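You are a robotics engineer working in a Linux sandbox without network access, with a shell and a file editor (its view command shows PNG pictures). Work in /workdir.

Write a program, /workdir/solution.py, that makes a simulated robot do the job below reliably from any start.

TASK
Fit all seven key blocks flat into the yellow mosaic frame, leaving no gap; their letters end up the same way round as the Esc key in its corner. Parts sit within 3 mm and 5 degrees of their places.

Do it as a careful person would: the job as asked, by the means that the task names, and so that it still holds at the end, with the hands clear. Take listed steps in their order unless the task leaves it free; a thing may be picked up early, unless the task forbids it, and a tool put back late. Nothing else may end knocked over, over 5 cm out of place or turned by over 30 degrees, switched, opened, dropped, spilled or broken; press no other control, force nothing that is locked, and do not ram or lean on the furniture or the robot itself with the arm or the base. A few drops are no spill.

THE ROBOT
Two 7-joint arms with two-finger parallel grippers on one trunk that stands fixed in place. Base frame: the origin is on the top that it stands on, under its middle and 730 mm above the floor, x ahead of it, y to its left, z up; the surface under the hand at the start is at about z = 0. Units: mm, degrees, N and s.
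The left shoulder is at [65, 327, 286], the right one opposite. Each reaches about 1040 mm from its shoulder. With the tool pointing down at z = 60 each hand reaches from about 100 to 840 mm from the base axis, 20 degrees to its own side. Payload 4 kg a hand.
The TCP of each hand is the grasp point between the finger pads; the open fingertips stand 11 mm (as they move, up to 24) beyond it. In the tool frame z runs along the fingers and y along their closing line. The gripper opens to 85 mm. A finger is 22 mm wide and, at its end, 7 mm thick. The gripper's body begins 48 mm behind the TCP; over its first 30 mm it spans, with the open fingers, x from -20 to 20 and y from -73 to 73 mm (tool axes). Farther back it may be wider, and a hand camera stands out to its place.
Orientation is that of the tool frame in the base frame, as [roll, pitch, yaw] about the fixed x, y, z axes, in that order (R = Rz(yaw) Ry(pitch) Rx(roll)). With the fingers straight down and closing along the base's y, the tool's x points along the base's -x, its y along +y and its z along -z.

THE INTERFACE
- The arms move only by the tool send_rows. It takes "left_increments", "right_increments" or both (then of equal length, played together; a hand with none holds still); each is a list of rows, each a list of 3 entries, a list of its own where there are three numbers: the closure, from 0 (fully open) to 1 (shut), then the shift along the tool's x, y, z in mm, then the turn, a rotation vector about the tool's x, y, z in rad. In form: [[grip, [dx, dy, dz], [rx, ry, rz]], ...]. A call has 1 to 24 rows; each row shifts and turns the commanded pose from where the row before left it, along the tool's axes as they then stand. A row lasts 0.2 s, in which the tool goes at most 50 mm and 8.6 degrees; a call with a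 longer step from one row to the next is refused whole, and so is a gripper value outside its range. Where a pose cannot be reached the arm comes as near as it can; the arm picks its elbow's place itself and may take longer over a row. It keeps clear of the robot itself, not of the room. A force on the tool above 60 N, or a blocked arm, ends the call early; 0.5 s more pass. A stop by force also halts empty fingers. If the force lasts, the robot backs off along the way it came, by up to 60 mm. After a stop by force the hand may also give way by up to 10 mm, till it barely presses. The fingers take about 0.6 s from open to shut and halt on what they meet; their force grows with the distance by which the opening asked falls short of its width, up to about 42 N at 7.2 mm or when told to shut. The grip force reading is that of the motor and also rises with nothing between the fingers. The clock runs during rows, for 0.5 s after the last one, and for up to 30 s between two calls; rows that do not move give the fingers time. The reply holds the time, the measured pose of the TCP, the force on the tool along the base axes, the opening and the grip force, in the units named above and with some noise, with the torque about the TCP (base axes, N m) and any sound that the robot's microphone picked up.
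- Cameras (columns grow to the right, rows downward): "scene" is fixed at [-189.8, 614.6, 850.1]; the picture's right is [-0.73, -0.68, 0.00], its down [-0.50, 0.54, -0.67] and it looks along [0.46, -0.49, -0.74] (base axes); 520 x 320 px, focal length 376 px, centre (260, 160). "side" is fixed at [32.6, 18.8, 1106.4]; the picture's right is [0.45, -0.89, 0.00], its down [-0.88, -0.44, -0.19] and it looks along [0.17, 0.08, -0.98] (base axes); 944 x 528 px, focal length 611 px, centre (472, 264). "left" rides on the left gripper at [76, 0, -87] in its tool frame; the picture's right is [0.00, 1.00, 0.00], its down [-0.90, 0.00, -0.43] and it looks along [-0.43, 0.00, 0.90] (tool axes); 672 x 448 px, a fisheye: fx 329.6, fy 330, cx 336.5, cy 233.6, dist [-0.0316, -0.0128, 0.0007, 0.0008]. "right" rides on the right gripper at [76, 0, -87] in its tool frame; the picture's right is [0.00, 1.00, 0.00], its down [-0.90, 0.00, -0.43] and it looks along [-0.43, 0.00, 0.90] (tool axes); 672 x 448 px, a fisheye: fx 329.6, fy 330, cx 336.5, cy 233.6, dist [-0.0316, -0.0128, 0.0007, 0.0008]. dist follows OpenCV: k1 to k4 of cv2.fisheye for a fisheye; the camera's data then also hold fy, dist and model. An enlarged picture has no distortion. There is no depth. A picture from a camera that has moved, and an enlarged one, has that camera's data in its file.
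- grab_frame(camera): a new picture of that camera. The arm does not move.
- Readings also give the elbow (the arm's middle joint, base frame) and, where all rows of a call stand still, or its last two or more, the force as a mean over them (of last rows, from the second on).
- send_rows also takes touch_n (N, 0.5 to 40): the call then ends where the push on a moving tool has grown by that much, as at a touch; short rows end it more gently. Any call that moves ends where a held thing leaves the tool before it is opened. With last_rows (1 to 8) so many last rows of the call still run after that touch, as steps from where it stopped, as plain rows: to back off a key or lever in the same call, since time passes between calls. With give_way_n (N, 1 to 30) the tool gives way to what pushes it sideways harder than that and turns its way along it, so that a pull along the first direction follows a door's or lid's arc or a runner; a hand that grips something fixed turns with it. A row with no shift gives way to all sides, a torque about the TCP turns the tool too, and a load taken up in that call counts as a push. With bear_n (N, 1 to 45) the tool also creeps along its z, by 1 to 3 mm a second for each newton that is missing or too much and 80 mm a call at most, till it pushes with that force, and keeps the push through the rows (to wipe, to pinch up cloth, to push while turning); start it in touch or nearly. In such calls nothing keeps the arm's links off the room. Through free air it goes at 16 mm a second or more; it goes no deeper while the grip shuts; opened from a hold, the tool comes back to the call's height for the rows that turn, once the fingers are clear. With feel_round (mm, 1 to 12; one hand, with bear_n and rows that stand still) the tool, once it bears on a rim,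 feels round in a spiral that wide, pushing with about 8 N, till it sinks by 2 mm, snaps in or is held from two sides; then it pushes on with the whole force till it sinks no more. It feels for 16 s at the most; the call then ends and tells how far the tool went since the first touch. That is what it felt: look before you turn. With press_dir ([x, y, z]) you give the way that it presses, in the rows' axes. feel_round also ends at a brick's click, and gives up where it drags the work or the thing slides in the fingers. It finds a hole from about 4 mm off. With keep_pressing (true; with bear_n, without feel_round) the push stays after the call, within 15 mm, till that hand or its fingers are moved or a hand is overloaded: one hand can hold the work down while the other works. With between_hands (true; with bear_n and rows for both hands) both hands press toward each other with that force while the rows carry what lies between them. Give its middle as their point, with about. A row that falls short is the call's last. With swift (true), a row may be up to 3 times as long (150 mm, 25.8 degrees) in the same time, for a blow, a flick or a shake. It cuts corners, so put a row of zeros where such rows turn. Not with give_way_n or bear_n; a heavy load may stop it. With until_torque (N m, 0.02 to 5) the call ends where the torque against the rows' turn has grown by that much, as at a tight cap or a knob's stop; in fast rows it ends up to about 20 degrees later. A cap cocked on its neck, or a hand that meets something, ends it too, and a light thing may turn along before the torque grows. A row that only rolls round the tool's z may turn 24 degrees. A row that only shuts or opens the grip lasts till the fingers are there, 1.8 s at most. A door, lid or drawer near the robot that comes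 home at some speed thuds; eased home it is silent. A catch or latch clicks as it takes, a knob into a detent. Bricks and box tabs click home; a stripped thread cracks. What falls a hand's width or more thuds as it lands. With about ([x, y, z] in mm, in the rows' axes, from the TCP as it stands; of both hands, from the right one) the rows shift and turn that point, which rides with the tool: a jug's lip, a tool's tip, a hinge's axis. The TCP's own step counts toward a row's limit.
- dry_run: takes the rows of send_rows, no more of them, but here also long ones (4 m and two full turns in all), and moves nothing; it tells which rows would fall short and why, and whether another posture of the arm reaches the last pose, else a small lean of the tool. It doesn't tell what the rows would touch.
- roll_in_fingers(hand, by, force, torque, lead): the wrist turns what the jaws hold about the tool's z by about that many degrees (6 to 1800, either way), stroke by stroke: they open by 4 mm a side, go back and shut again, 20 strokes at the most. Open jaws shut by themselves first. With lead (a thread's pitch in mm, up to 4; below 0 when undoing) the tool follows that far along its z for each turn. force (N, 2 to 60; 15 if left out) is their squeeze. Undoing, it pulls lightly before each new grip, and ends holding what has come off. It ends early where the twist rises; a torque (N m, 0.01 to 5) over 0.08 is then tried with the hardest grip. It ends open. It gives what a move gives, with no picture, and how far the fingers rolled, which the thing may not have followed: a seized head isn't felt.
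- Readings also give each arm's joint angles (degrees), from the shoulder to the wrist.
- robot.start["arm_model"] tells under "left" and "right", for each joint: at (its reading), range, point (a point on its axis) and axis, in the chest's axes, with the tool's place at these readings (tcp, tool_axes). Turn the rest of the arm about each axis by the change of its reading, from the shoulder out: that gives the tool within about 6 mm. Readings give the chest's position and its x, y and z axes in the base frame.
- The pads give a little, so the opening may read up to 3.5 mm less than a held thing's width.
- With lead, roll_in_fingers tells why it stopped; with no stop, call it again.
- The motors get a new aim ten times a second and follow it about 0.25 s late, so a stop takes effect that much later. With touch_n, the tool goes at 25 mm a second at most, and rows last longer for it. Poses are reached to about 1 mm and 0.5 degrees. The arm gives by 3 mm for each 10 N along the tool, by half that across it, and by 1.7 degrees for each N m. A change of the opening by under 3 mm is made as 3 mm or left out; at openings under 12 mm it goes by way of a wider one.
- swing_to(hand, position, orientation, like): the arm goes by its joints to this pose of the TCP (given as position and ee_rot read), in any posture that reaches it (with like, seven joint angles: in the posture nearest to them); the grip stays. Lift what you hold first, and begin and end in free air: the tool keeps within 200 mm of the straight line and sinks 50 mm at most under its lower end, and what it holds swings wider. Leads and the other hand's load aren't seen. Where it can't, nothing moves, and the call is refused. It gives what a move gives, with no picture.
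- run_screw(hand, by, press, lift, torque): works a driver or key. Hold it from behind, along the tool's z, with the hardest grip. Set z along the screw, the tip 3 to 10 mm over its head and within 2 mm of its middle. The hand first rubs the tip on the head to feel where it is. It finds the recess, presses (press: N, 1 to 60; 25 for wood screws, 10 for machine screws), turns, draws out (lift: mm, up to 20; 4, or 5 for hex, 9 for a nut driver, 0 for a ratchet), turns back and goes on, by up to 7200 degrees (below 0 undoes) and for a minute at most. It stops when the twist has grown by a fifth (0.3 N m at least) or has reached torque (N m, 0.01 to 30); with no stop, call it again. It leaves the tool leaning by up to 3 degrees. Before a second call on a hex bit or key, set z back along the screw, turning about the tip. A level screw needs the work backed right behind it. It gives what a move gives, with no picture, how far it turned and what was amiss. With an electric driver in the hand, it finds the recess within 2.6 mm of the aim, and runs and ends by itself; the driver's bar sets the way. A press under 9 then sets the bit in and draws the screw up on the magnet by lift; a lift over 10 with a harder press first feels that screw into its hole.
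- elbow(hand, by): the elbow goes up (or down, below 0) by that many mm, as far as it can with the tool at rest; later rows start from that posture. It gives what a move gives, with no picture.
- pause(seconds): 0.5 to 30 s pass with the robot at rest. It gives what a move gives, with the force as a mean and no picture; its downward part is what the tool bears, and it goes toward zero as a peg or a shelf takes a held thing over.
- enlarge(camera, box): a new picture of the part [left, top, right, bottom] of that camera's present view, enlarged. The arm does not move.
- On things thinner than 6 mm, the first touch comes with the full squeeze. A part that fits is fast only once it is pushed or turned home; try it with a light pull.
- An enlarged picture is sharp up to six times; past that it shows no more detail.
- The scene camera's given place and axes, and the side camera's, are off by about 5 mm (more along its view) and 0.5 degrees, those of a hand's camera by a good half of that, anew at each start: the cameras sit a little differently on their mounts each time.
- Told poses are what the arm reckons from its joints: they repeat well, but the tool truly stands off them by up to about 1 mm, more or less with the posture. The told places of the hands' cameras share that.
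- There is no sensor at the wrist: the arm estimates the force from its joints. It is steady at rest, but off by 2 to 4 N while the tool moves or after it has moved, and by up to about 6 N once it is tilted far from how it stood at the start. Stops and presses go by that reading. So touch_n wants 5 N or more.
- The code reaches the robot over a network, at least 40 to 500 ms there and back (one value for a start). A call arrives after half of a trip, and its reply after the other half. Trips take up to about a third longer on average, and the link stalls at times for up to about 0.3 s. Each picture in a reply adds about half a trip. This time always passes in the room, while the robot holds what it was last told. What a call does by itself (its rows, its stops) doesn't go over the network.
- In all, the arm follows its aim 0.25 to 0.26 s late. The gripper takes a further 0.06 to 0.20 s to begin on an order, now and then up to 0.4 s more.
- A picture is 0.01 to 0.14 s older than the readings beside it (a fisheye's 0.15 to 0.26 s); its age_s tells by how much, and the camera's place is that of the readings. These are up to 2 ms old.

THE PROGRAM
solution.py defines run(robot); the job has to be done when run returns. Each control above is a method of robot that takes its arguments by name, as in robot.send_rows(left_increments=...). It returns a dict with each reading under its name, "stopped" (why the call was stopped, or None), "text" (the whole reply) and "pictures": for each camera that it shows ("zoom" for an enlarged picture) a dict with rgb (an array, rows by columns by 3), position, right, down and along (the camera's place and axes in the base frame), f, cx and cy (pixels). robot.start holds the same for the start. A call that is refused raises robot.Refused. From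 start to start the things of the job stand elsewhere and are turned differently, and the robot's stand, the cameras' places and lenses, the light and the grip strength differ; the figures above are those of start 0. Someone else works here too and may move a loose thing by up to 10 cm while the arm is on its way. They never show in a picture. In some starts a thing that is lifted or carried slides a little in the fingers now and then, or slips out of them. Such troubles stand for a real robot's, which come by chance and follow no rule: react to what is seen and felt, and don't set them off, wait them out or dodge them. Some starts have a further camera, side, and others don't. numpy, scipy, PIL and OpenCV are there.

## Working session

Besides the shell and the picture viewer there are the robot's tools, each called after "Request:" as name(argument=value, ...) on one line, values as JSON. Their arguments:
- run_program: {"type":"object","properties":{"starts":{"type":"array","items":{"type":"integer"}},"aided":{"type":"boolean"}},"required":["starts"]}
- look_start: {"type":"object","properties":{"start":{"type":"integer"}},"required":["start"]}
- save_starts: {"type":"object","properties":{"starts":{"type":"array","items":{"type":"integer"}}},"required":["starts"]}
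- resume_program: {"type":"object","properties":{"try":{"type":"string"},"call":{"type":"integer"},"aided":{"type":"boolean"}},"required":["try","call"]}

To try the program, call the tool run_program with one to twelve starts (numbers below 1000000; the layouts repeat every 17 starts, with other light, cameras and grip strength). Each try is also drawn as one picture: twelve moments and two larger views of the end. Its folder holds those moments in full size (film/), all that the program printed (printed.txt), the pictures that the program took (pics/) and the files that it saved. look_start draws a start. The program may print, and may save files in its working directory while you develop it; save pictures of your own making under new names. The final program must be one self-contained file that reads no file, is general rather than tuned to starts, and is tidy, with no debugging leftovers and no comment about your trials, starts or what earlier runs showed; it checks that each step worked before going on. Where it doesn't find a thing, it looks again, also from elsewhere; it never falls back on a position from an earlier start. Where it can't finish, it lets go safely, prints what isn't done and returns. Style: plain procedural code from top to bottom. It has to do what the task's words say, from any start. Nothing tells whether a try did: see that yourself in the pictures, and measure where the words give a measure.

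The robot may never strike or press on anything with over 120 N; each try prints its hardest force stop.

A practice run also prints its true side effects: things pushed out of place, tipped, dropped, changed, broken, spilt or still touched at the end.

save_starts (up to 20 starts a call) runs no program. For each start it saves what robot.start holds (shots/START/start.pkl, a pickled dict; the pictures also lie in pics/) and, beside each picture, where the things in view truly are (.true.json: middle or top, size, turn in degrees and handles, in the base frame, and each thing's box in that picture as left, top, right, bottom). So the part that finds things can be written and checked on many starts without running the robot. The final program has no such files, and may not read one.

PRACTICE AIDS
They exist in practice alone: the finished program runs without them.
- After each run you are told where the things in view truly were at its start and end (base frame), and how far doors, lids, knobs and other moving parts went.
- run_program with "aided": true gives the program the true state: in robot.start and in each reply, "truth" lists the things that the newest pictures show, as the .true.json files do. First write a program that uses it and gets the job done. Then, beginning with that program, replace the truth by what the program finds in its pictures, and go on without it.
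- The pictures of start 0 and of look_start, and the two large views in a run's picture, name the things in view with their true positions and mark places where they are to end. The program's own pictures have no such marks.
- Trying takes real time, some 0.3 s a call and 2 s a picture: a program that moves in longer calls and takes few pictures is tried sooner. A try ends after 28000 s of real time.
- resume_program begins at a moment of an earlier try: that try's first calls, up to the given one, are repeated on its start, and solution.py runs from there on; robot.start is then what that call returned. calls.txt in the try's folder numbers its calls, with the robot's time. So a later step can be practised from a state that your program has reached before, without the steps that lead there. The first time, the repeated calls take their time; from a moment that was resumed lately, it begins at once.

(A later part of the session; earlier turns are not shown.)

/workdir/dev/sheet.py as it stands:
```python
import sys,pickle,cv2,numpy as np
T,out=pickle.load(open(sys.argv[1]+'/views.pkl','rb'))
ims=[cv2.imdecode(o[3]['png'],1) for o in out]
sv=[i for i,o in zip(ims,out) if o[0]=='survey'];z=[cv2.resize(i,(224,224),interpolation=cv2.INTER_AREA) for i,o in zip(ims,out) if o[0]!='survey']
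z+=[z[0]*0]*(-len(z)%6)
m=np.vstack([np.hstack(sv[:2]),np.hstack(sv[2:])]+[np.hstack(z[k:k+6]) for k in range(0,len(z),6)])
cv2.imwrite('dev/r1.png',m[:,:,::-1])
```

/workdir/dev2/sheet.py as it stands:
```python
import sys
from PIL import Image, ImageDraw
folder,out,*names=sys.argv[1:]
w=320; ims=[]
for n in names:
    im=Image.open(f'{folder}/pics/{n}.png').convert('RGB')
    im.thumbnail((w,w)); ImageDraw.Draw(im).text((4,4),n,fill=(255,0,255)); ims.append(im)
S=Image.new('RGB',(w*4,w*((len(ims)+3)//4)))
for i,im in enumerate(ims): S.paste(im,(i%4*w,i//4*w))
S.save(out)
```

```bash
cd /workdir && cat runs/025_start104/calls.txt | cut -c1-200 | head -230; ls runs/025_start104/pics | wc -l
```

```text
1 1.3 s send_rows
2 3.6 s swing_to
3 5.1 s send_rows
4 6.1 s swing_to
5 7.4 s send_rows
6 7.6 s grab_frame
7 8.8 s enlarge
8 10.8 s enlarge
9 12.8 s enlarge
10 15.0 s enlarge
11 17.5 s enlarge
12 19.3 s enlarge
13 23.3 s send_rows
14 23.4 s grab_frame
15 23.9 s enlarge
16 26.1 s enlarge
17 42.0 s send_rows
18 45.1 s send_rows
19 45.3 s enlarge
20 48.7 s send_rows
21 51.2 s send_rows
22 52.6 s elbow
23 52.8 s enlarge
24 56.1 s send_rows
25 57.3 s elbow
26 59.8 s send_rows
27 61.3 s elbow
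28 61.5 s enlarge
29 66.6 s send_rows
30 67.9 s elbow
31 68.1 s enlarge
32 70.1 s send_rows
33 70.2 s enlarge
34 79.8 s dry_run
35 82.9 s send_rows
36 85.4 s send_rows
37 85.6 s enlarge
38 87.0 s send_rows
39 89.7 s send_rows
40 91.2 s send_rows
41 92.5 s send_rows
42 96.4 s send_rows
43 98.3 s elbow
44 102.3 s send_rows
45 103.6 s send_rows
46 105.3 s send_rows
47 106.4 s send_rows
48 111.1 s send_rows
49 112.4 s elbow
50 112.6 s enlarge
51 114.6 s send_rows
52 114.8 s enlarge
53 118.8 s dry_run
54 121.7 s send_rows
55 123.0 s elbow
56 123.2 s enlarge
57 124.6 s send_rows
58 127.1 s send_rows
59 128.6 s send_rows
60 129.9 s send_rows
61 133.4 s send_rows
62 133.6 s enlarge
63 134.0 s enlarge
64 136.9 s send_rows
65 138.8 s send_rows
66 141.2 s send_rows
67 142.5 s send_rows
68 143.6 s send_rows
69 145.9 s send_rows
70 146.1 s enlarge
71 150.3 s send_rows
72 150.5 s enlarge
73 153.6 s send_rows
74 153.7 s enlarge
75 155.7 s send_rows
76 155.9 s enlarge
77 159.1 s dry_run
78 162.4 s send_rows
79 164.9 s send_rows
80 165.1 s enlarge
81 166.6 s send_rows
82 169.1 s send_rows
83 170.6 s send_rows
84 171.9 s send_rows
85 175.8 s send_rows
86 176.0 s enlarge
87 176.5 s enlarge
88 178.2 s send_rows
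89 180.1 s send_rows
90 181.6 s send_rows
91 182.7 s send_rows
92 184.0 s send_rows
93 184.2 s enlarge
94 184.7 s enlarge
95 186.6 s send_rows
96 188.5 s send_rows
97 190.0 s send_rows
98 207.3 s send_rows
99 208.7 s send_rows
100 209.8 s send_rows
101 211.1 s send_rows
102 211.2 s enlarge
103 211.7 s enlarge
104 213.4 s send_rows
105 215.3 s send_rows
106 216.9 s send_rows
107 234.1 s send_rows
108 235.5 s send_rows
109 236.5 s send_rows
110 237.9 s send_rows
111 238.1 s enlarge
112 238.6 s enlarge
113 240.3 s send_rows
114 242.2 s send_rows
115 243.8 s send_rows
116 261.0 s send_rows
117 262.4 s send_rows
118 263.5 s send_rows
119 267.4 s send_rows
120 271.6 s send_rows
121 273.0 s send_rows
122 274.1 s send_rows
123 276.5 s send_rows
124 276.6 s enlarge
125 279.4 s send_rows
126 279.6 s enlarge
127 285.4 s send_rows
128 288.5 s send_rows
129 291.3 s send_rows
130 293.8 s send_rows
131 294.0 s enlarge
132 297.6 s send_rows
133 300.4 s send_rows
134 301.9 s elbow
135 302.1 s enlarge
136 305.6 s send_rows
137 306.8 s elbow
138 309.3 s send_rows
139 310.9 s elbow
140 311.1 s enlarge
141 314.7 s send_rows
142 317.2 s send_rows
143 317.6 s enlarge
144 319.7 s send_rows
145 319.8 s enlarge
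146 322.4 s dry_run
147 324.9 s send_rows
148 325.0 s enlarge
149 326.6 s send_rows
150 329.2 s send_rows
151 330.7 s send_rows
152 332.0 s send_rows
153 333.3 s send_rows
154 334.9 s elbow
155 335.2 s enlarge
156 335.6 s enlarge
157 337.1 s send_rows
158 339.0 s send_rows
159 341.5 s send_rows
160 342.8 s send_rows
161 343.9 s send_rows
162 346.2 s send_rows
163 346.4 s enlarge
164 349.0 s send_rows
165 349.1 s enlarge
166 353.1 s send_rows
167 353.3 s enlarge
168 355.3 s send_rows
169 355.5 s enlarge
170 358.3 s dry_run
171 360.8 s send_rows
172 360.9 s enlarge
173 362.4 s send_rows
174 365.1 s send_rows
175 366.6 s send_rows
176 367.8 s send_rows
177 371.7 s send_rows
178 371.9 s enlarge
179 372.3 s enlarge
180 373.9 s send_rows
181 375.8 s send_rows
182 378.2 s send_rows
183 379.5 s send_rows
184 380.6 s send_rows
185 383.2 s send_rows
186 383.4 s enlarge
187 385.9 s send_rows
188 386.1 s enlarge
189 390.9 s send_rows
190 393.8 s send_rows
191 394.0 s enlarge
192 396.0 s send_rows
193 396.2 s enlarge
194 399.1 s dry_run
195 402.6 s send_rows
196 402.8 s enlarge
197 404.4 s send_rows
198 407.1 s send_rows
199 408.6 s send_rows
200 409.9 s send_rows
201 412.6 s send_rows
202 415.1 s send_rows
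203 415.3 s enlarge
204 415.7 s enlarge
205 417.3 s send_rows
206 419.2 s send_rows
207 421.6 s send_rows
208 423.1 s send_rows
209 424.2 s send_rows
210 426.6 s send_rows
211 426.8 s enlarge
212 429.3 s send_rows
213 429.6 s enlarge
214 436.0 s send_rows
215 439.1 s send_rows
216 439.3 s enlarge
217 441.3 s send_rows
218 441.5 s enlarge
219 443.9 s dry_run
220 447.1 s send_rows
221 449.6 s send_rows
222 449.7 s enlarge
223 451.2 s send_rows
224 453.7 s send_rows
225 455.2 s send_rows
226 456.5 s send_rows
227 458.6 s send_rows
228 458.8 s enlarge
229 459.2 s enlarge
230 460.8 s send_rows
190
```

View /workdir/runs/025_start104/film.png

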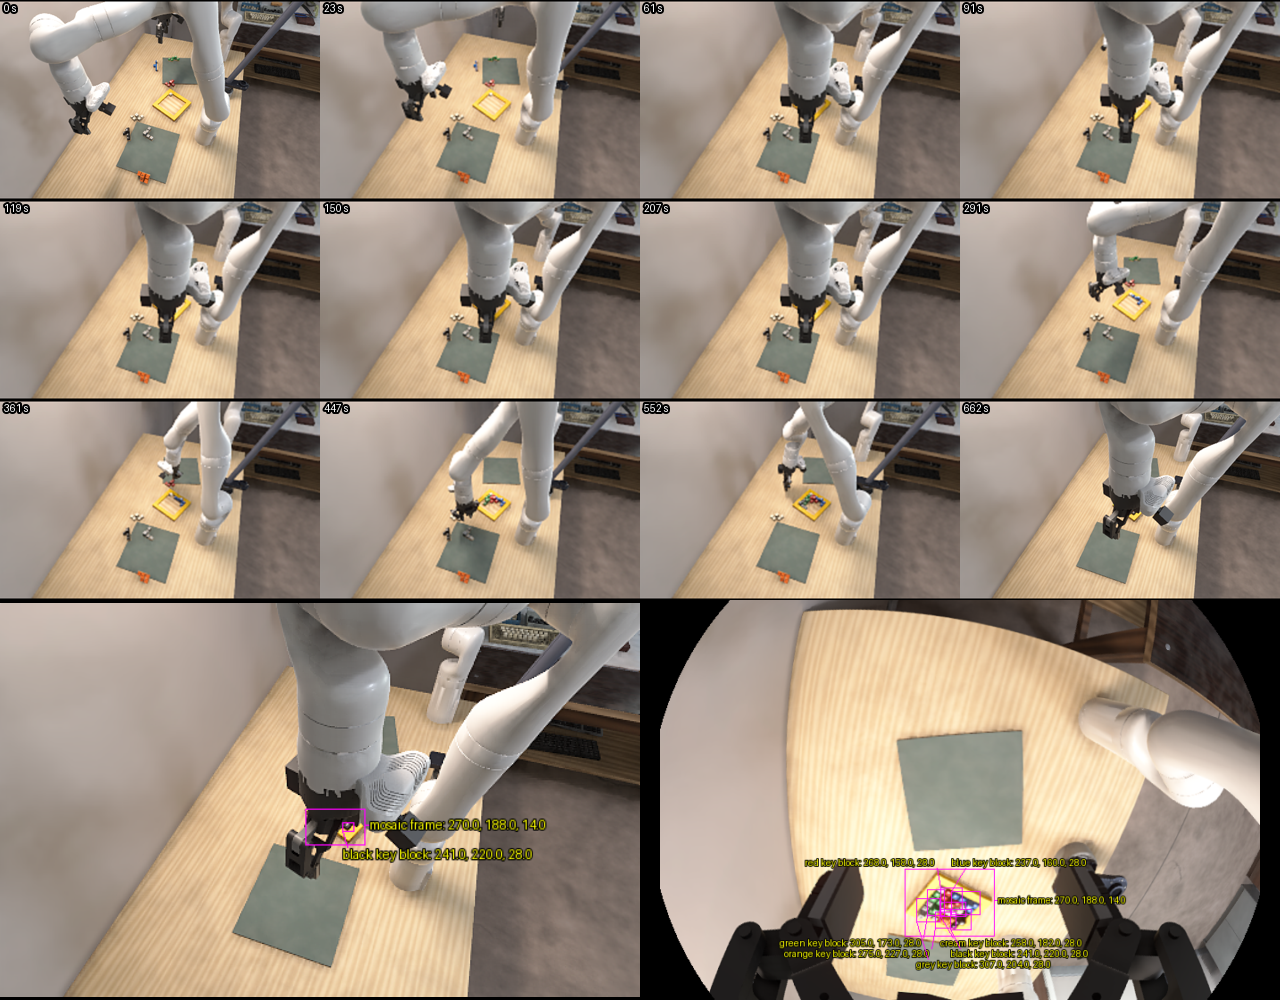

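```bash
cd /workdir && grep -n "does not go in" -B75 -A45 solution.py
```

```text
1298-        raise Setback("the fingers did not close on it")
1299-    state["load"], state["taken_from"] = (name, inv(grasp["tool"])), state["loose"].pop(name)
1300-    rise(hand)
1301-
1302-
1303-def measure_load(hand):
1304-    """Find how the block sits in the fingers now. It can sink and swing between them, but not rise or roll."""
1305-    name, held = state["load"]
1306-    model, tool = BLOCKS[name], tool_pose(hand)
1307-    view = close_view(hand, middle_of(model, tool @ held), 62)
1308-    pivot = tool @ shift(z=fingertip(KEY_WIDTH) - 5)
1309-    seeds = [pivot @ turn(y=swing) @ inv(pivot) @ tool @ held for swing in (0, 7, -7, 15, -15)]
1310-    pose, support = best_fit([view], model, seeds, changes_of(tool)[:, [0, 1, 2, 4, 5]])
1311-    key = [0, 0, GRIP_HEIGHT]
1312-    ray, risen = apply(pose, key) - view["camera"][:3, 3], (apply(tool @ held, key) - apply(pose, key)) @ tool[:3, 2]
1313-    if risen > 1:
1314-        pose = shift(*ray / (ray @ tool[:3, 2]) * (risen - 1)) @ pose
1315-        pose, support = fit_pose([view], model, pose, changes_of(tool)[:, [0, 1, 4, 5]])
1316-    if support < WEAK_SUPPORT or not holds(hand):
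1317-        raise Setback("it does not sit right in the fingers")
1318-    state["load"] = name, inv(tool) @ pose
1319-
1320-
1321-def away_from_rim(name):
1322-    """The direction that leads the block away from the walls of the frame that it is to lie against."""
1323-    columns, rows = zip(*LAYOUT[name])
1324-    return state["frame"][:3, :2] @ [(0 in columns) - (5 in columns), (5 in rows) - (0 in rows)]
1325-
1326-
1327-def lower_into(hand, name, seat, insist):
1328-    """Lower the tool to its seat, a little off the rim, and further off if it catches; tells whether it is there."""
1329-    def above(height, off=0.0):
1330-        return shift(*away_from_rim(name) * off + [0, 0, height]) @ seat
1331-
1332-    def height():
1333-        if not holds(hand):
1334-            raise Setback("it slipped out of the fingers")
1335-        return tool_pose(hand)[2, 3] - seat[2, 3]
1336-
1337-    move(hand, line(state["aim"][hand], above(TALL_CAP[-1][1] + 6, 0.7)))
1338-    if feel_to(hand, above(LOW_CAP[-1][1] + 3, 0.7)):
1339-        feel_to(hand, above(8, 0.7), above(2), above(-4))
1340-    if ALL_THE_WAY < height() < LOW_CAP[-1][1] - 3:
1341-        feel_to(hand, above(13, 2.0), above(7, 2.0), above(2), above(-5), force=14.0)
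1342-    if insist and ALL_THE_WAY < height() < LOW_CAP[-1][1] + 2:
1343-        follow(hand, [state["aim"][hand]], bear_n=12, feel_round=3, press_dir=(-seat[2, :3]).tolist())
1344-        feel_to(hand, above(0))
1345-    return height() < ALL_THE_WAY
1346-
1347-
1348-def release(hand, opening):
1349-    """Open the fingers and draw them back; a steep hand goes straight up, a leaning one first the way it came."""
1350-    set_opening(hand, opening)
1351-    state["load"] = None
1352-    if tilt_of(state["aim"][hand] @ DOWN) > STEEPEST_FIT + 5:
1353-        move(hand, line(state["aim"][hand], state["aim"][hand] @ shift(z=-45), 15.0))
1354-    rise(hand)
1355-
1356-
1357-def fit_in(hand, name):
1358-    """Carry the block to its place in the frame and leave it there."""
1359-    for count in range(4):
1360-        travel(hand, place_of(name) @ inv(state["load"][1]))
1361-        measure_load(hand)
1362-        if track_frame(hand) is None:
1363-            continue
1364-        seat = place_of(name) @ inv(state["load"][1])
1365-        if not has_room(LEAVING_OPENING, seat, name, -1.0):
1366-            raise Setback("it has slid too far in the fingers")
1367-        state["checked"] = False
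1368-        if lower_into(hand, name, seat, insist=count > 0):
1369-            state["placed"].add(name)
1370-            release(hand, LEAVING_OPENING)
1371-            return
1372-        rise(hand)
1373:    raise Setback("it does not go in")
1374-
1375-
1376-def put_down(hand):
1377-    """Lower the block to whatever lies below it and let go."""
1378-    name, held = state["load"]
1379-    feel_to(hand, shift(z=-4 - lowest_of(BLOCKS[name], tool_pose(hand) @ held)) @ tool_pose(hand))
1380-    state["loose"][name] = at_rest(BLOCKS[name], tool_pose(hand) @ held)
1381-    release(hand, state["grasp"]["width"] + TAKING_PLAY)
1382-
1383-
1384-def check_mosaic(hand):
1385-    """Look at the frame from two sides; a block that does not lie flat in its place counts as loose again."""
1386-    state["opening"][hand] = FULL_OPENING
1387-    views = []
1388-    for tool in two_view_poses(hand, state["frame"][:3, 3], spin_of(hand), 160):
1389-        travel(hand, tool)
1390-        views.append(track_frame(hand))
1391-        if views[-1] is None:
1392-            raise Setback("the frame has been moved")
1393-    views = [dict(view, camera=state["frame"] @ view["camera"]) for view in views]
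1394-    for name in [name for name in LAYOUT if name in state["placed"]]:
1395-        model, place = BLOCKS[name], place_of(name)
1396-        sights = [view_of(name, view, place[:3, 3]) for view in views]
1397-        caught = [place @ turn(*tilt) for tilt in ((7, 0), (-7, 0), (0, 7), (0, -7))]
1398-        seeds = [place, shift(z=8) @ place] + [shift(z=WELL_FLOOR - lowest_of(model, pose)) @ pose for pose in caught]
1399-        pose, support = best_fit(sights, model, seeds)
1400-        if support < WEAK_SUPPORT or not is_seated(name, pose) or not has_colour(sights[0], name, pose):
1401-            state["placed"].remove(name)
1402-            state["loose"][name] = pose
1403-    state["checked"] = True
1404-
1405-
1406-def move_block(name):
1407-    """Bring the block into its place, or else to a spot from which it can be taken there."""
1408-    search(name)
1409-    hand = nearest_hand(middle_of(BLOCKS[name], state["loose"][name]))
1410-    ready(hand)
1411-    look_at(hand, name)
1412-    if is_seated(name, state["loose"][name]):
1413-        del state["loose"][name]
1414-        state["placed"].add(name)
1415-        return
1416-    if not place_is_free(name) and not in_frame(name):
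1417-        raise Setback("another block lies in its place")
1418-    hand, grasp, goal = choose_plan(name)
```

```bash
cd /workdir && ls runs/025_start104/pics | grep png | tr '\n' ' '
```

```text
000_left.png 000_right.png 000_scene.png 000_side.png 007_left.png 008_zoom.png 009_zoom.png 011_zoom.png 012_zoom.png 013_zoom.png 015_zoom.png 018_right.png 019_zoom.png 020_zoom.png 024_zoom.png 029_zoom.png 036_zoom.png 040_zoom.png 042_zoom.png 048_zoom.png 065_zoom.png 067_zoom.png 072_zoom.png 079_zoom.png 080_zoom.png 089_zoom.png 092_zoom.png 094_zoom.png 096_zoom.png 101_zoom.png 108_zoom.png 109_zoom.png 116_zoom.png 117_zoom.png 127_zoom.png 128_zoom.png 137_zoom.png 138_zoom.png 152_zoom.png 154_zoom.png 160_zoom.png 164_zoom.png 170_zoom.png 173_zoom.png 175_zoom.png 179_zoom.png 186_zoom.png 187_zoom.png 195_zoom.png 197_zoom.png 199_zoom.png 201_zoom.png 204_zoom.png 211_zoom.png 212_zoom.png 220_zoom.png 222_zoom.png 225_zoom.png 227_zoom.png 231_zoom.png 238_zoom.png 239_zoom.png 247_zoom.png 249_zoom.png 252_zoom.png 254_zoom.png 259_zoom.png 265_zoom.png 266_zoom.png 274_zoom.png 277_zoom.png 279_zoom.png 281_zoom.png 290_zoom.png 303_zoom.png 305_zoom.png 310_zoom.png 318_zoom.png 319_zoom.png 326_zoom.png 328_zoom.png 331_zoom.png 334_zoom.png 338_zoom.png 344_zoom.png 345_zoom.png 352_zoom.png 355_zoom.png 357_zoom.png 360_zoom.png 363_zoom.png 369_zoom.png 370_zoom.png 378_zoom.png 380_zoom.png 
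```

```bash
cd /workdir && python dev2/sheet.py runs/025_start104 dev2/x.png 092_zoom 094_zoom 096_zoom 101_zoom 108_zoom 109_zoom 116_zoom 117_zoom 127_zoom 128_zoom 137_zoom 138_zoom 152_zoom 154_zoom 160_zoom 164_zoom
```

```text
(no output)
```

View /workdir/dev2/x.png

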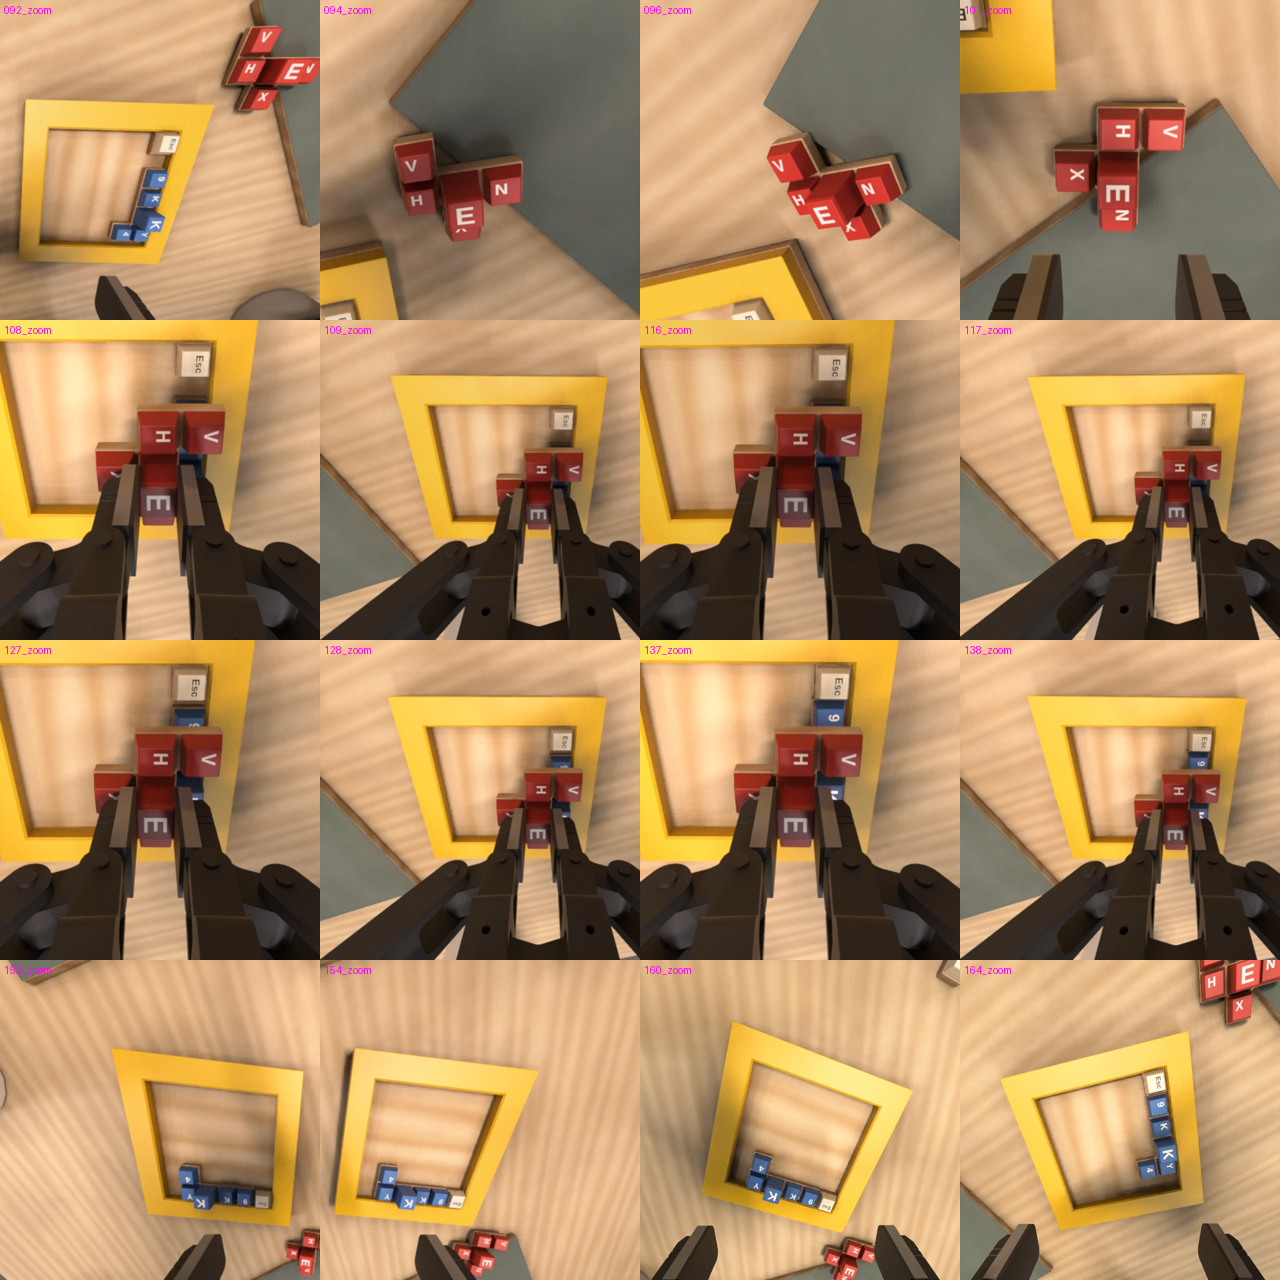

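```bash
cd /workdir && cat build.sh && cat src/z_dev.py && sed -n 1405,1513p solution.py
```

```text
#!/bin/bash
cd /workdir/src
if [ "$1" = final ]; then cat [a-h]_*.py | grep -v '# dev$' > ../solution.py
elif [ -n "$1" ]; then (cat [a-h]_*.py z_dev.py y_drop.txt; echo "DROP_MODE, DROP_SHARE = '$1', $2") > ../solution.py
else cat [a-h]_*.py z_dev.py > ../solution.py; fi
cd /workdir && python -c "import solution" && wc -l solution.py


import pickle, time, traceback
np.set_printoptions(precision=2, suppress=True, linewidth=250)
DEV = {}
def fmt(x):
    if isinstance(x, (float, np.floating)): return '%.2f' % x
    if isinstance(x, tuple): return '(' + ' '.join(map(fmt, x)) + ')'
    return str(x)
def log(*a):
    if 'log' in DEV: print('%.1f' % state['reading']['clock'], *map(fmt, a), file=DEV['log'], flush=True)
def six(p): return np.array([*p[:3, 3], *turn_of(p)])
def show(h, n, options):
    r = state['reading']
    log('  >', h[0], n, ','.join(options), np.array(r[h + '_position']).round(), 'err', tool_pose(h)[:3, 3] - state['aim'][h][:3, 3], 'q', np.array(r[h + '_joint angles']).astype(int),
        'F', r[h + '_wrist_force'], 'w', r[h + '_gripper_width'], (r['stopped'] or '')[:110])
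def keep(hand, picture, view):
    if 'views' not in DEV: return
    p = dict(picture); p['png'] = cv2.imencode('.jpg', p.pop('rgb'), [cv2.IMWRITE_JPEG_QUALITY, 98, cv2.IMWRITE_JPEG_SAMPLING_FACTOR, cv2.IMWRITE_JPEG_SAMPLING_FACTOR_444])[1]
    tag = '/'.join(f.name for f in traceback.extract_stack()[-5:-2])
    log('PIC', len(DEV['views']), tag)
    DEV['views'].append(dict(tag=tag, hand=hand, p=p, tool=tool_pose(hand), reading={k: v for k, v in state['reading'].items() if k not in ('pictures', 'arm_model')},
        state={k: pickle.loads(pickle.dumps(state[k])) for k in ('frame', 'loose', 'placed', 'load', 'correction', 'room', 'shoulder', 'posts', 'active')}))
plain_run = run
def run(robot):
    DEV.update(log=open('log.txt', 'w'), views=[]); t0 = time.time(); c0 = time.process_time()
    try:
        plain_run(robot)
    finally:
        log('real', time.time() - t0, 'cpu', time.process_time() - c0)
        pickle.dump(DEV['views'], open('views.pkl', 'wb')); np.save('plain.npy', np.packbits(state['plain']))

def move_block(name):
    """Bring the block into its place, or else to a spot from which it can be taken there."""
    search(name)
    hand = nearest_hand(middle_of(BLOCKS[name], state["loose"][name]))
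    ready(hand)
    look_at(hand, name)
    if is_seated(name, state["loose"][name]):
        del state["loose"][name]
        state["placed"].add(name)
        return
    if not place_is_free(name) and not in_frame(name):
        raise Setback("another block lies in its place")
    hand, grasp, goal = choose_plan(name)
    ready(hand)
    take(hand, name, grasp)
    if goal is None:
        fit_in(hand, name)
    else:
        travel(hand, goal @ grasp["tool"])
        put_down(hand)


def recover():
    """After a setback: put down what is held, and get the working hand open and clear."""
    hand = state["active"]
    if hand is None:
        return
    if state["load"] is not None and not holds(hand):
        lose(state["load"][0], tool_pose(hand) @ state["load"][1])
        state["load"] = None
    if state["load"] is not None:
        follow(hand, arc(hand, state["aim"][hand], state["taken_from"] @ inv(state["load"][1]), state["load"]))
        put_down(hand)
    else:
        release(hand, np.clip(state["reading"][hand + "_gripper_width"] + 8, KEY_WIDTH + TAKING_PLAY, FULL_OPENING))


def attempt(step, *arguments):
    """Do a step, and recover if it does not work; tells whether it did."""
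    try:
        step(*arguments)
        return True
    except (Setback, state["robot"].Refused) as setback:
        print(f"{' '.join([step.__name__, *arguments])}: {setback}")
    for _ in range(3):
        try:
            recover()
            break
        except (Setback, state["robot"].Refused):
            continue
    return False


# ---------------------------------------------------------------- the job

def start_state(robot):
    """What the program keeps track of.

    reading: the robot's last reply; aim, opening: what each hand was last told; active: the hand at work;
    load: the held block's name and its pose in the tool frame; correction: how each camera is off its told pose;
    frame, loose, last_seen: poses of the frame, of the blocks outside it, and of lost blocks; placed: the blocks
    in their places; checked: whether they were looked over since the last one went in; plain: the map cells seen
    to be bare table; room: the ground known to be free of walls; sites: the spots to search from.
    """
    key_grasps.cache_clear()
    turning_grasps.cache_clear()
    state.clear()
    state.update(robot=robot, reading=robot.start, active=None, load=None, correction={},
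                 frame=None, frame_lost=True, loose={}, placed=set(), last_seen={}, checked=True,
                 tries=dict.fromkeys(LAYOUT, 0), calibrations=dict.fromkeys(HANDS, 0),
                 room=None, plain=np.zeros(MAP_GRID.shape[:2], bool))
    state["aim"] = {hand: tool_pose(hand) for hand in HANDS}
    state["opening"] = {hand: FULL_OPENING for hand in HANDS}
    state["lens"] = {hand: make_view(robot.start["pictures"][hand]) for hand in HANDS}
    state["mount"] = {hand: inv(tool_pose(hand)) @ state["lens"][hand]["told"] for hand in HANDS}
    chest, arms = robot.start["chest position"], robot.start["arm_model"]
    state["shoulder"] = {hand: np.add(chest, [*arms[hand]["point"][0][:2], 0]) for hand in HANDS}
    state["sites"] = [tool_pose(hand)[:3, 3] * [1, 1, 0] for hand in HANDS]
    state["posts"] = [np.zeros(2)] + [shoulder[:2] for shoulder in state["shoulder"].values()]


def in_frame(name):
    """Whether the block lies loose in or on the frame."""
    pose = state["loose"].get(name)
    return pose is not None and abs((inv(state["frame"]) @ pose)[:2, 3]).max() < FRAME_HALF + 10


def run(robot):
    start_state(robot)
    attempt(survey)
    tries = state["tries"]
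    if attempt(search):
        while waiting := [name for name in LAYOUT if name not in state["placed"] and tries[name] < MOST_TRIES]:
            name = min(waiting, key=lambda name: (tries[name] // 4, not in_frame(name)))
            tries[name] += 1
            attempt(move_block, name)
            for _ in range(3):
                if not state["checked"] and attempt(search):
                    attempt(check_mosaic, state["active"])
    if state["active"] is not None:
        attempt(park, state["active"])
    left_over = [name for name in LAYOUT if name not in state["placed"]]
    if left_over:
        print("Not done: these blocks are not in their places:", ", ".join(left_over))
    elif not state["checked"]:
        print("All seven blocks were put in, but the finished mosaic could not be checked.")
    else:
        print("Done: all seven blocks lie flat in the frame.")
```

```bash
cd /workdir && sed -n 1,330p solution.py
```

```text
"""Fits the seven key blocks into the mosaic frame, working from the two hand cameras.

Things are located by fitting their shapes to the edges in enlarged pictures. Each block is taken by
its tall key, measured again in the fingers, lowered into its place by touch, and checked from above.
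Units are mm, degrees and N; poses are 4 x 4 matrices in the base frame.
"""
import contextlib
import functools
import itertools

import cv2
import numpy as np
from numpy.linalg import inv, norm
from scipy.ndimage import gaussian_filter1d
from scipy.optimize import least_squares
from scipy.spatial import ConvexHull
from scipy.spatial.transform import Rotation

HANDS = ("left", "right")

state = {}


class Setback(Exception):
    """A step did not work."""


# ---------------------------------------------------------------- poses

def shift(x=0.0, y=0.0, z=0.0):
    pose = np.eye(4)
    pose[:3, 3] = x, y, z
    return pose


def turn(x=0.0, y=0.0, z=0.0):
    """The turn by a rotation vector."""
    pose = np.eye(4)
    pose[:3, :3] = cv2.Rodrigues(np.radians([x, y, z]))[0]
    return pose


def turn_of(pose):
    return Rotation.from_matrix(pose[:3, :3]).as_rotvec(degrees=True)


def apply(pose, points):
    return np.asarray(points) @ pose[:3, :3].T + pose[:3, 3]


def heading(vector):
    return np.degrees(np.arctan2(vector[1], vector[0]))


def wrap(angle):
    return (angle + 180.0) % 360.0 - 180.0


def tilt_of(pose):
    return np.degrees(np.arccos(np.clip(pose[2, 2], -1, 1)))


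def facing(direction):
    """The least turn that makes the z axis point along the direction."""
    axis = np.array([-direction[1], direction[0], 0])
    return turn(*axis / max(norm(axis), 1e-9) * heading([direction[2], norm(axis)]))


def level(pose, height):
    """The pose laid flat at that height."""
    return shift(pose[0, 3], pose[1, 3], height) @ turn(z=heading(pose[:, 0]))


DOWN = turn(x=180)


# ---------------------------------------------------------------- shapes

# The one tiling with all letters upright: (column, row) of each block's keys in the frame, the tall key
# first. The Esc key is at (0, 0).
LAYOUT = {
    "blue": [(4, 0), (2, 0), (3, 0), (5, 0), (5, 1)],
    "red": [(2, 1), (1, 0), (1, 1), (3, 1), (2, 2)],
    "green": [(1, 3), (0, 1), (0, 2), (1, 2), (1, 4)],
    "grey": [(0, 5), (0, 3), (0, 4), (1, 5), (2, 5)],
    "black": [(5, 3), (5, 2), (4, 3), (5, 4), (5, 5)],
    "orange": [(3, 4), (2, 4), (4, 4), (3, 5), (4, 5)],
    "cream": [(3, 2), (4, 1), (4, 2), (2, 3), (3, 3)],
}
PITCH = 19.05
# Square cross-sections as (half width, height).
BASE_BOTTOM, BASE_TOP = (9.2, 0.4), (9.2, 8.1)
LOW_CAP = [(8.7, 8.1), (6.72, 17.5)]
TALL_CAP = [(8.7, 8.1), (7.9, 15.5), (7.9, 30.8), (7.25, 32.65)]
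FRAME_HALF, WELL_HALF, WELL_FLOOR, ESC_OFFSET = 79.45, 57.79, 11.3, 48.0
WELL_TOP, RIM = (WELL_HALF, 20.7), (59.38, 22.35)
SQUARE = np.array([[1, 1], [-1, 1], [-1, -1], [1, -1]])


def ring(centre, half, z):
    return np.column_stack([centre + SQUARE * half, np.full(4, z)])


def ring_edges(corners):
    return list(zip(corners, np.roll(corners, -1, axis=0)))


def planes_of(lower, upper):
    """The six planes (outward normal, offset) of the solid between two rings."""
    sides = np.cross(np.roll(lower, -1, axis=0) - lower, upper - lower)
    normals = np.vstack([sides / norm(sides, axis=1, keepdims=True), [[0, 0, -1], [0, 0, 1]]])
    points = np.vstack([lower, lower[:1], upper[:1]])
    return np.column_stack([normals, -(normals * points).sum(axis=1)])


def make_model(solids, edges=None, spacing=4.0):
    """A shape as convex solids, with points spread along its edges."""
    if edges is None:
        edges = [edge for lower, upper in solids
                 for edge in ring_edges(lower) + ring_edges(upper) + list(zip(lower, upper))]
    points, tangents = [], []
    for start, end in edges:
        count = max(1, round(norm(end - start) / spacing))
        points += [start + (end - start) * (k + 0.5) / count for k in range(count)]
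        tangents += [(end - start) / norm(end - start)] * count
    return dict(planes=np.array([planes_of(*solid) for solid in solids]), corners=np.array(solids).reshape(-1, 3),
                points=np.array(points), tangents=np.array(tangents),
                probes=np.vstack([points, np.mean(solids, axis=(1, 2))]))


def key_cap(centre, sections):
    rings = [ring(centre, half, z) for half, z in sections]
    solids = list(zip(rings, rings[1:]))
    slopes = [edge for lower, upper in solids[:2] for edge in zip(lower, upper)]
    return solids, ring_edges(rings[0]) + ring_edges(rings[-1]) + slopes


def block_model(name, spacing):
    """A block about the middle of its tall key's underside: x to the right, y up the letters."""
    cells = [(column - LAYOUT[name][0][0], LAYOUT[name][0][1] - row) for column, row in LAYOUT[name]]
    keys = np.multiply(cells, PITCH)
    solids, edges, paint = [], [], []
    for cell, centre in zip(cells, keys):
        sections = TALL_CAP if cell == (0, 0) else LOW_CAP
        cap_solids, cap_edges = key_cap(centre, sections)
        joined = np.array([[(cell[0] + x, cell[1]) in cells, (cell[0], cell[1] + y) in cells] for x, y in SQUARE])
        lower, upper = (ring(centre, np.where(joined, PITCH - half, half), z) for half, z in (BASE_BOTTOM, BASE_TOP))
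        solids += cap_solids + [(lower, upper)]
        edges += cap_edges + [edge for k, edge in enumerate(zip(lower, upper)) if not joined[k].any()]
        edges += [edge for k, edge in enumerate(ring_edges(lower)) if not joined[k, (k + 1) % 2]]
        paint += list(ring(centre, 5.3, sections[-1][1]))
        paint += [sum(edge) / 2 for z in range(13, int(sections[-1][1]), 7)
                  for edge in ring_edges(ring(centre, 8.2, z))]
    model = make_model(solids, edges, spacing)
    nearest_key = norm(model["points"][:, None, :2] - keys, axis=2).argmin(axis=1)
    return dict(model, keys=keys, paint=np.array(paint), parts=nearest_key)


def frame_model():
    """The frame about the middle of its underside, with the Esc key at -x, +y."""
    esc = np.array([-ESC_OFFSET, ESC_OFFSET])
    solids, edges = key_cap(esc, [(half, WELL_FLOOR + z) for half, z in LOW_CAP])
    solids.append([ring(esc, half, WELL_FLOOR + z) for half, z in (BASE_BOTTOM, BASE_TOP)])
    solids.append([ring(0, FRAME_HALF, 0), ring(0, FRAME_HALF, WELL_FLOOR)])
    for yaw, sections in itertools.product((0, 90, 180, 270), (((WELL_HALF, 0), WELL_TOP), (WELL_TOP, RIM))):
        wall = [ring([(FRAME_HALF + inner) / 2, 0], [(FRAME_HALF - inner) / 2, FRAME_HALF], z) for inner, z in sections]
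        solids.append(apply(turn(z=yaw), wall))
    for half, z in ((FRAME_HALF, 0), (FRAME_HALF, RIM[1]), RIM, WELL_TOP, (WELL_HALF, WELL_FLOOR)):
        edges += ring_edges(ring(0, half, z))
    model = make_model(solids, edges)
    return dict(model, parts=np.int_(abs(model["points"][:, :2] - esc).max(axis=1) < 9))


def fingertip(opening):
    """How far the fingertips stand beyond the TCP."""
    return np.interp(opening, [17, 30, 43, 60, 85], [24.3, 23.6, 22.3, 19.3, 11.2])


def finger_solids(opening):
    """The pads, their brackets, the links and the palm, in the tool frame."""
    tip, pad = fingertip(opening), opening / 2
    solids = [[ring(0, [40, 48], -130), ring(0, [20, 40], -48)]]
    for side, sections in itertools.product((-1, 1), (
            ((11, pad, pad + 7.5, tip - 38), (11, pad, pad + 7.5, tip)),
            ((13.5, pad + 1, pad + 24, tip - 60), (13.5, pad + 1, pad + 14, tip - 11)),
            ((20, 5, 73, -78), (15, pad + 5, pad + 32, tip - 42)))):
        solids.append([ring([0, side * (near + far) / 2], [half, (far - near) / 2], z)
                       for half, near, far, z in sections])
    return solids


@functools.cache
def hand_model(opening):
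    """The fingers with the wrist and what is mounted on it."""
    mounted = [[ring([x, 0], half, back), ring([x, 0], half, front)] for x, half, back, front in (
        (0, 46, -340, -130), (55, [25, 48], -160, -115), (72, [28, 16], -115, -80), (-52, [14, 22], -115, -68))]
    return make_model(finger_solids(opening) + mounted, spacing=5.0)


KEY_WIDTH = 2 * TALL_CAP[1][0]
FULL_OPENING, LEAVING_OPENING, TAKING_PLAY = 85.0, 23.0, 16.0
BLOCKS = {name: block_model(name, 3.0) for name in LAYOUT}
COARSE_BLOCKS = {name: block_model(name, 6.0) for name in LAYOUT}
FRAME = frame_model()


def middle_of(model, pose):
    return apply(pose, model["corners"].mean(axis=0))


def lowest_of(model, pose):
    return apply(pose, model["corners"])[:, 2].min()


def gap_between(model, pose, other):
    return norm(apply(pose, model["corners"]) - apply(other, model["corners"]), axis=1).max()


def touching(model, pose, other, other_pose, margin):
    """Whether two shapes come nearer to each other than the margin."""
    relative = inv(other_pose) @ pose
    for points, solid in ((apply(relative, model["probes"]), other), (apply(inv(relative), other["probes"]), model)):
        points = points[((points > solid["corners"].min(axis=0) - margin)
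                         & (points < solid["corners"].max(axis=0) + margin)).all(axis=1)]
        if (solid["planes"][..., :3] @ points.T + solid["planes"][..., 3:] < margin).all(axis=1).any():
            return True
    return False


# ---------------------------------------------------------------- fitting a shape to a picture

# A small change of a pose is a shift and a turn; the turn counts as the way that a point goes at LEVER mm.
LEVER = 30.0
ANY_CHANGE = np.eye(6)
FLAT_CHANGE = ANY_CHANGE[:, [0, 1, 2, 5]]


def changes_of(pose):
    """The shifts along and the turns about the pose's own axes."""
    return np.kron(np.eye(2), pose[:3, :3])


def make_view(picture, correction=np.eye(4)):
    """A picture with its camera: the pose as told, and as corrected."""
    told = shift(*picture["position"])
    axes = np.column_stack([picture["right"], picture["down"], picture["along"]])
    told[:3, :3] = Rotation.from_matrix(axes).as_matrix()
    return dict(told=told, camera=told @ correction, image=picture["rgb"].astype(np.float32), blurred={},
                focal=np.array([picture["f"], picture.get("fy", picture["f"])]),
                centre=np.array([picture["cx"], picture["cy"]]), fisheye=picture.get("dist"))


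def project(view, points):
    """Pixel indices (column, row) of points."""
    local = apply(inv(view["camera"]), points)
    if view["fisheye"] is None:
        flat = local[..., :2] / np.maximum(local[..., 2:], 1.0)
    else:
        radius = norm(local[..., :2], axis=-1, keepdims=True) + 1e-9
        angle = np.arctan2(radius, local[..., 2:])
        flat = local[..., :2] / radius * angle * np.polyval([*view["fisheye"][::-1], 1], angle ** 2)
    return flat * view["focal"] + view["centre"] - 0.5


def pixels_per_mm(view, point):
    return view["focal"][0] / norm(point - view["camera"][:3, 3])


def in_picture(view, pixels):
    return ((pixels > 4) & (pixels < np.array(view["image"].shape[1::-1]) - 4)).all(axis=-1)


def sample(view, pixels, blur):
    """The colours at a two-dimensional array of pixels, blurred by about so many pixels."""
    grade = max(0, round(2 * np.log2(blur / 0.7)))
    if grade not in view["blurred"]:
        view["blurred"][grade] = cv2.GaussianBlur(view["image"], (0, 0), 0.7 * 2 ** (grade / 2))
    return cv2.remap(view["blurred"][grade], pixels.astype(np.float32), None, cv2.INTER_LINEAR,
                     borderMode=cv2.BORDER_REPLICATE)


def hidden(points, eye, planes, slack):
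    """Which points one of the solids, shrunk by the slack, hides from the eye."""
    normals = np.float32(planes[..., :3].reshape(-1, 3))
    depth = normals @ np.float32(points.T) + np.float32(planes[..., 3].reshape(-1, 1) + slack)
    slope = normals @ np.float32(eye - points).T + np.float32(1e-9)
    crossing = (-depth / slope).reshape(len(planes), 6, len(points))
    entering = (slope < 0).reshape(crossing.shape)
    enter = np.where(entering, crossing, 0).max(axis=1)
    leave = np.where(entering, 1, crossing).min(axis=1)
    return (np.maximum(enter, 0) < leave).any(axis=0)


def visible(view, model, pose, points):
    """The indices of those of the model's points that the picture shows."""
    eye = view["camera"][:3, 3]
    index = np.flatnonzero(in_picture(view, project(view, apply(pose, points)))
                           & ~hidden(points, apply(inv(pose), eye), model["planes"], 0.15))
    return index[~hidden(apply(pose, points[index]), eye, view["cover"], -0.4)]


def edge_evidence(view, model, pose, step, count):
    """For the visible edge points: their indices, how a small change of the pose moves them across their edges,
    and the contrast at each of so many steps to either side."""
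    index = visible(view, model, pose, model["points"])
    points, middle = apply(pose, model["points"][index]), middle_of(model, pose)
    pixels = project(view, points)
    along = project(view, points + model["tangents"][index] @ pose[:3, :3].T) - pixels
    keep = norm(along, axis=1) > 0.3 * pixels_per_mm(view, middle)
    if not keep.any():
        return index[keep], np.zeros((0, 6)), np.zeros((0, 2 * count + 3))
    index, points, pixels, along = index[keep], points[keep], pixels[keep], along[keep]
    normals = along[:, ::-1] * [1, -1] / norm(along, axis=1, keepdims=True)
    pull = np.stack([((project(view, points + way) - pixels) * normals).sum(axis=1) for way in np.eye(3)], axis=1)
    across = pixels[:, None] + np.arange(-count - 3, count + 4)[:, None] * step * normals[:, None]
    colours = sum(sample(view, across + k * along[:, None], step) for k in (-1.2, -0.6, 0, 0.6, 1.2)) / 5
    light = gaussian_filter1d(norm(colours, axis=2), 6, mode="nearest")[:, 2:-2] + 60
    slopes = np.hstack([pull, np.cross(points - middle, pull) / LEVER])
    return index, slopes, norm(colours[:, 4:] - colours[:, :-4], axis=2) / light


def edge_strengths(views, model, pose, step, count):
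    """The evidence of all views together, with the strength of an edge at each step."""
    evidence = [edge_evidence(view, model, pose, step, count) for view in views]
    index, slopes, contrast = map(np.concatenate, zip(*evidence))
    middle = contrast[:, 1:-1]
    peak = (middle >= contrast[:, :-2]) & (middle > contrast[:, 2:])
    return index, slopes, contrast, peak * middle ** 2 / (middle ** 2 + 0.05 ** 2)
```

```bash
cd /workdir && ./build.sh
```

```text
1565 solution.py
```

Request:
run_program(starts=[104])

```text
start 104: the program ran to its end; ended at 489 s after 255 calls; force stops 0; side effects: none; picture: runs/026_start104/film.png
truly, at the start (base frame, mm): mosaic frame middle [270.0, 189.0, 14.0], turned 157.0 degrees; blue key block middle [462.0, -84.0, 18.0], turned -71.0 degrees; red key block middle [321.0, 38.0, 24.0], turned -111.0 degrees; cream key block middle [429.0, 327.0, 17.0], turned 154.0 degrees; green key block middle [364.0, -185.0, 26.0], turned -90.0 degrees; black key block middle [439.0, 445.0, 22.0], turned -149.0 degrees; orange key block middle [281.0, 616.0, 22.0], turned 180.0 degrees; grey key block middle [322.0, 404.0, 26.0], turned 167.0 degrees; left block board middle [298.0, 480.0, 5.0], turned -90.0 degrees; right block board middle [296.0, -108.0, 5.0], turned -73.0 degrees
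truly, at the end (base frame, mm): mosaic frame middle [270.0, 189.0, 14.0], turned 157.0 degrees; blue key block middle [237.0, 160.0, 28.0], turned 157.0 degrees; red key block middle [267.0, 158.0, 28.0], turned 157.0 degrees; cream key block middle [257.0, 183.0, 28.0], turned 157.0 degrees; green key block middle [305.0, 174.0, 28.0], turned 156.0 degrees; black key block middle [241.0, 221.0, 28.0], turned 157.0 degrees; orange key block middle [276.0, 228.0, 28.0], turned 158.0 degrees; grey key block middle [308.0, 204.0, 28.0], turned 157.0 degrees
Done: all seven blocks lie flat in the frame.
```

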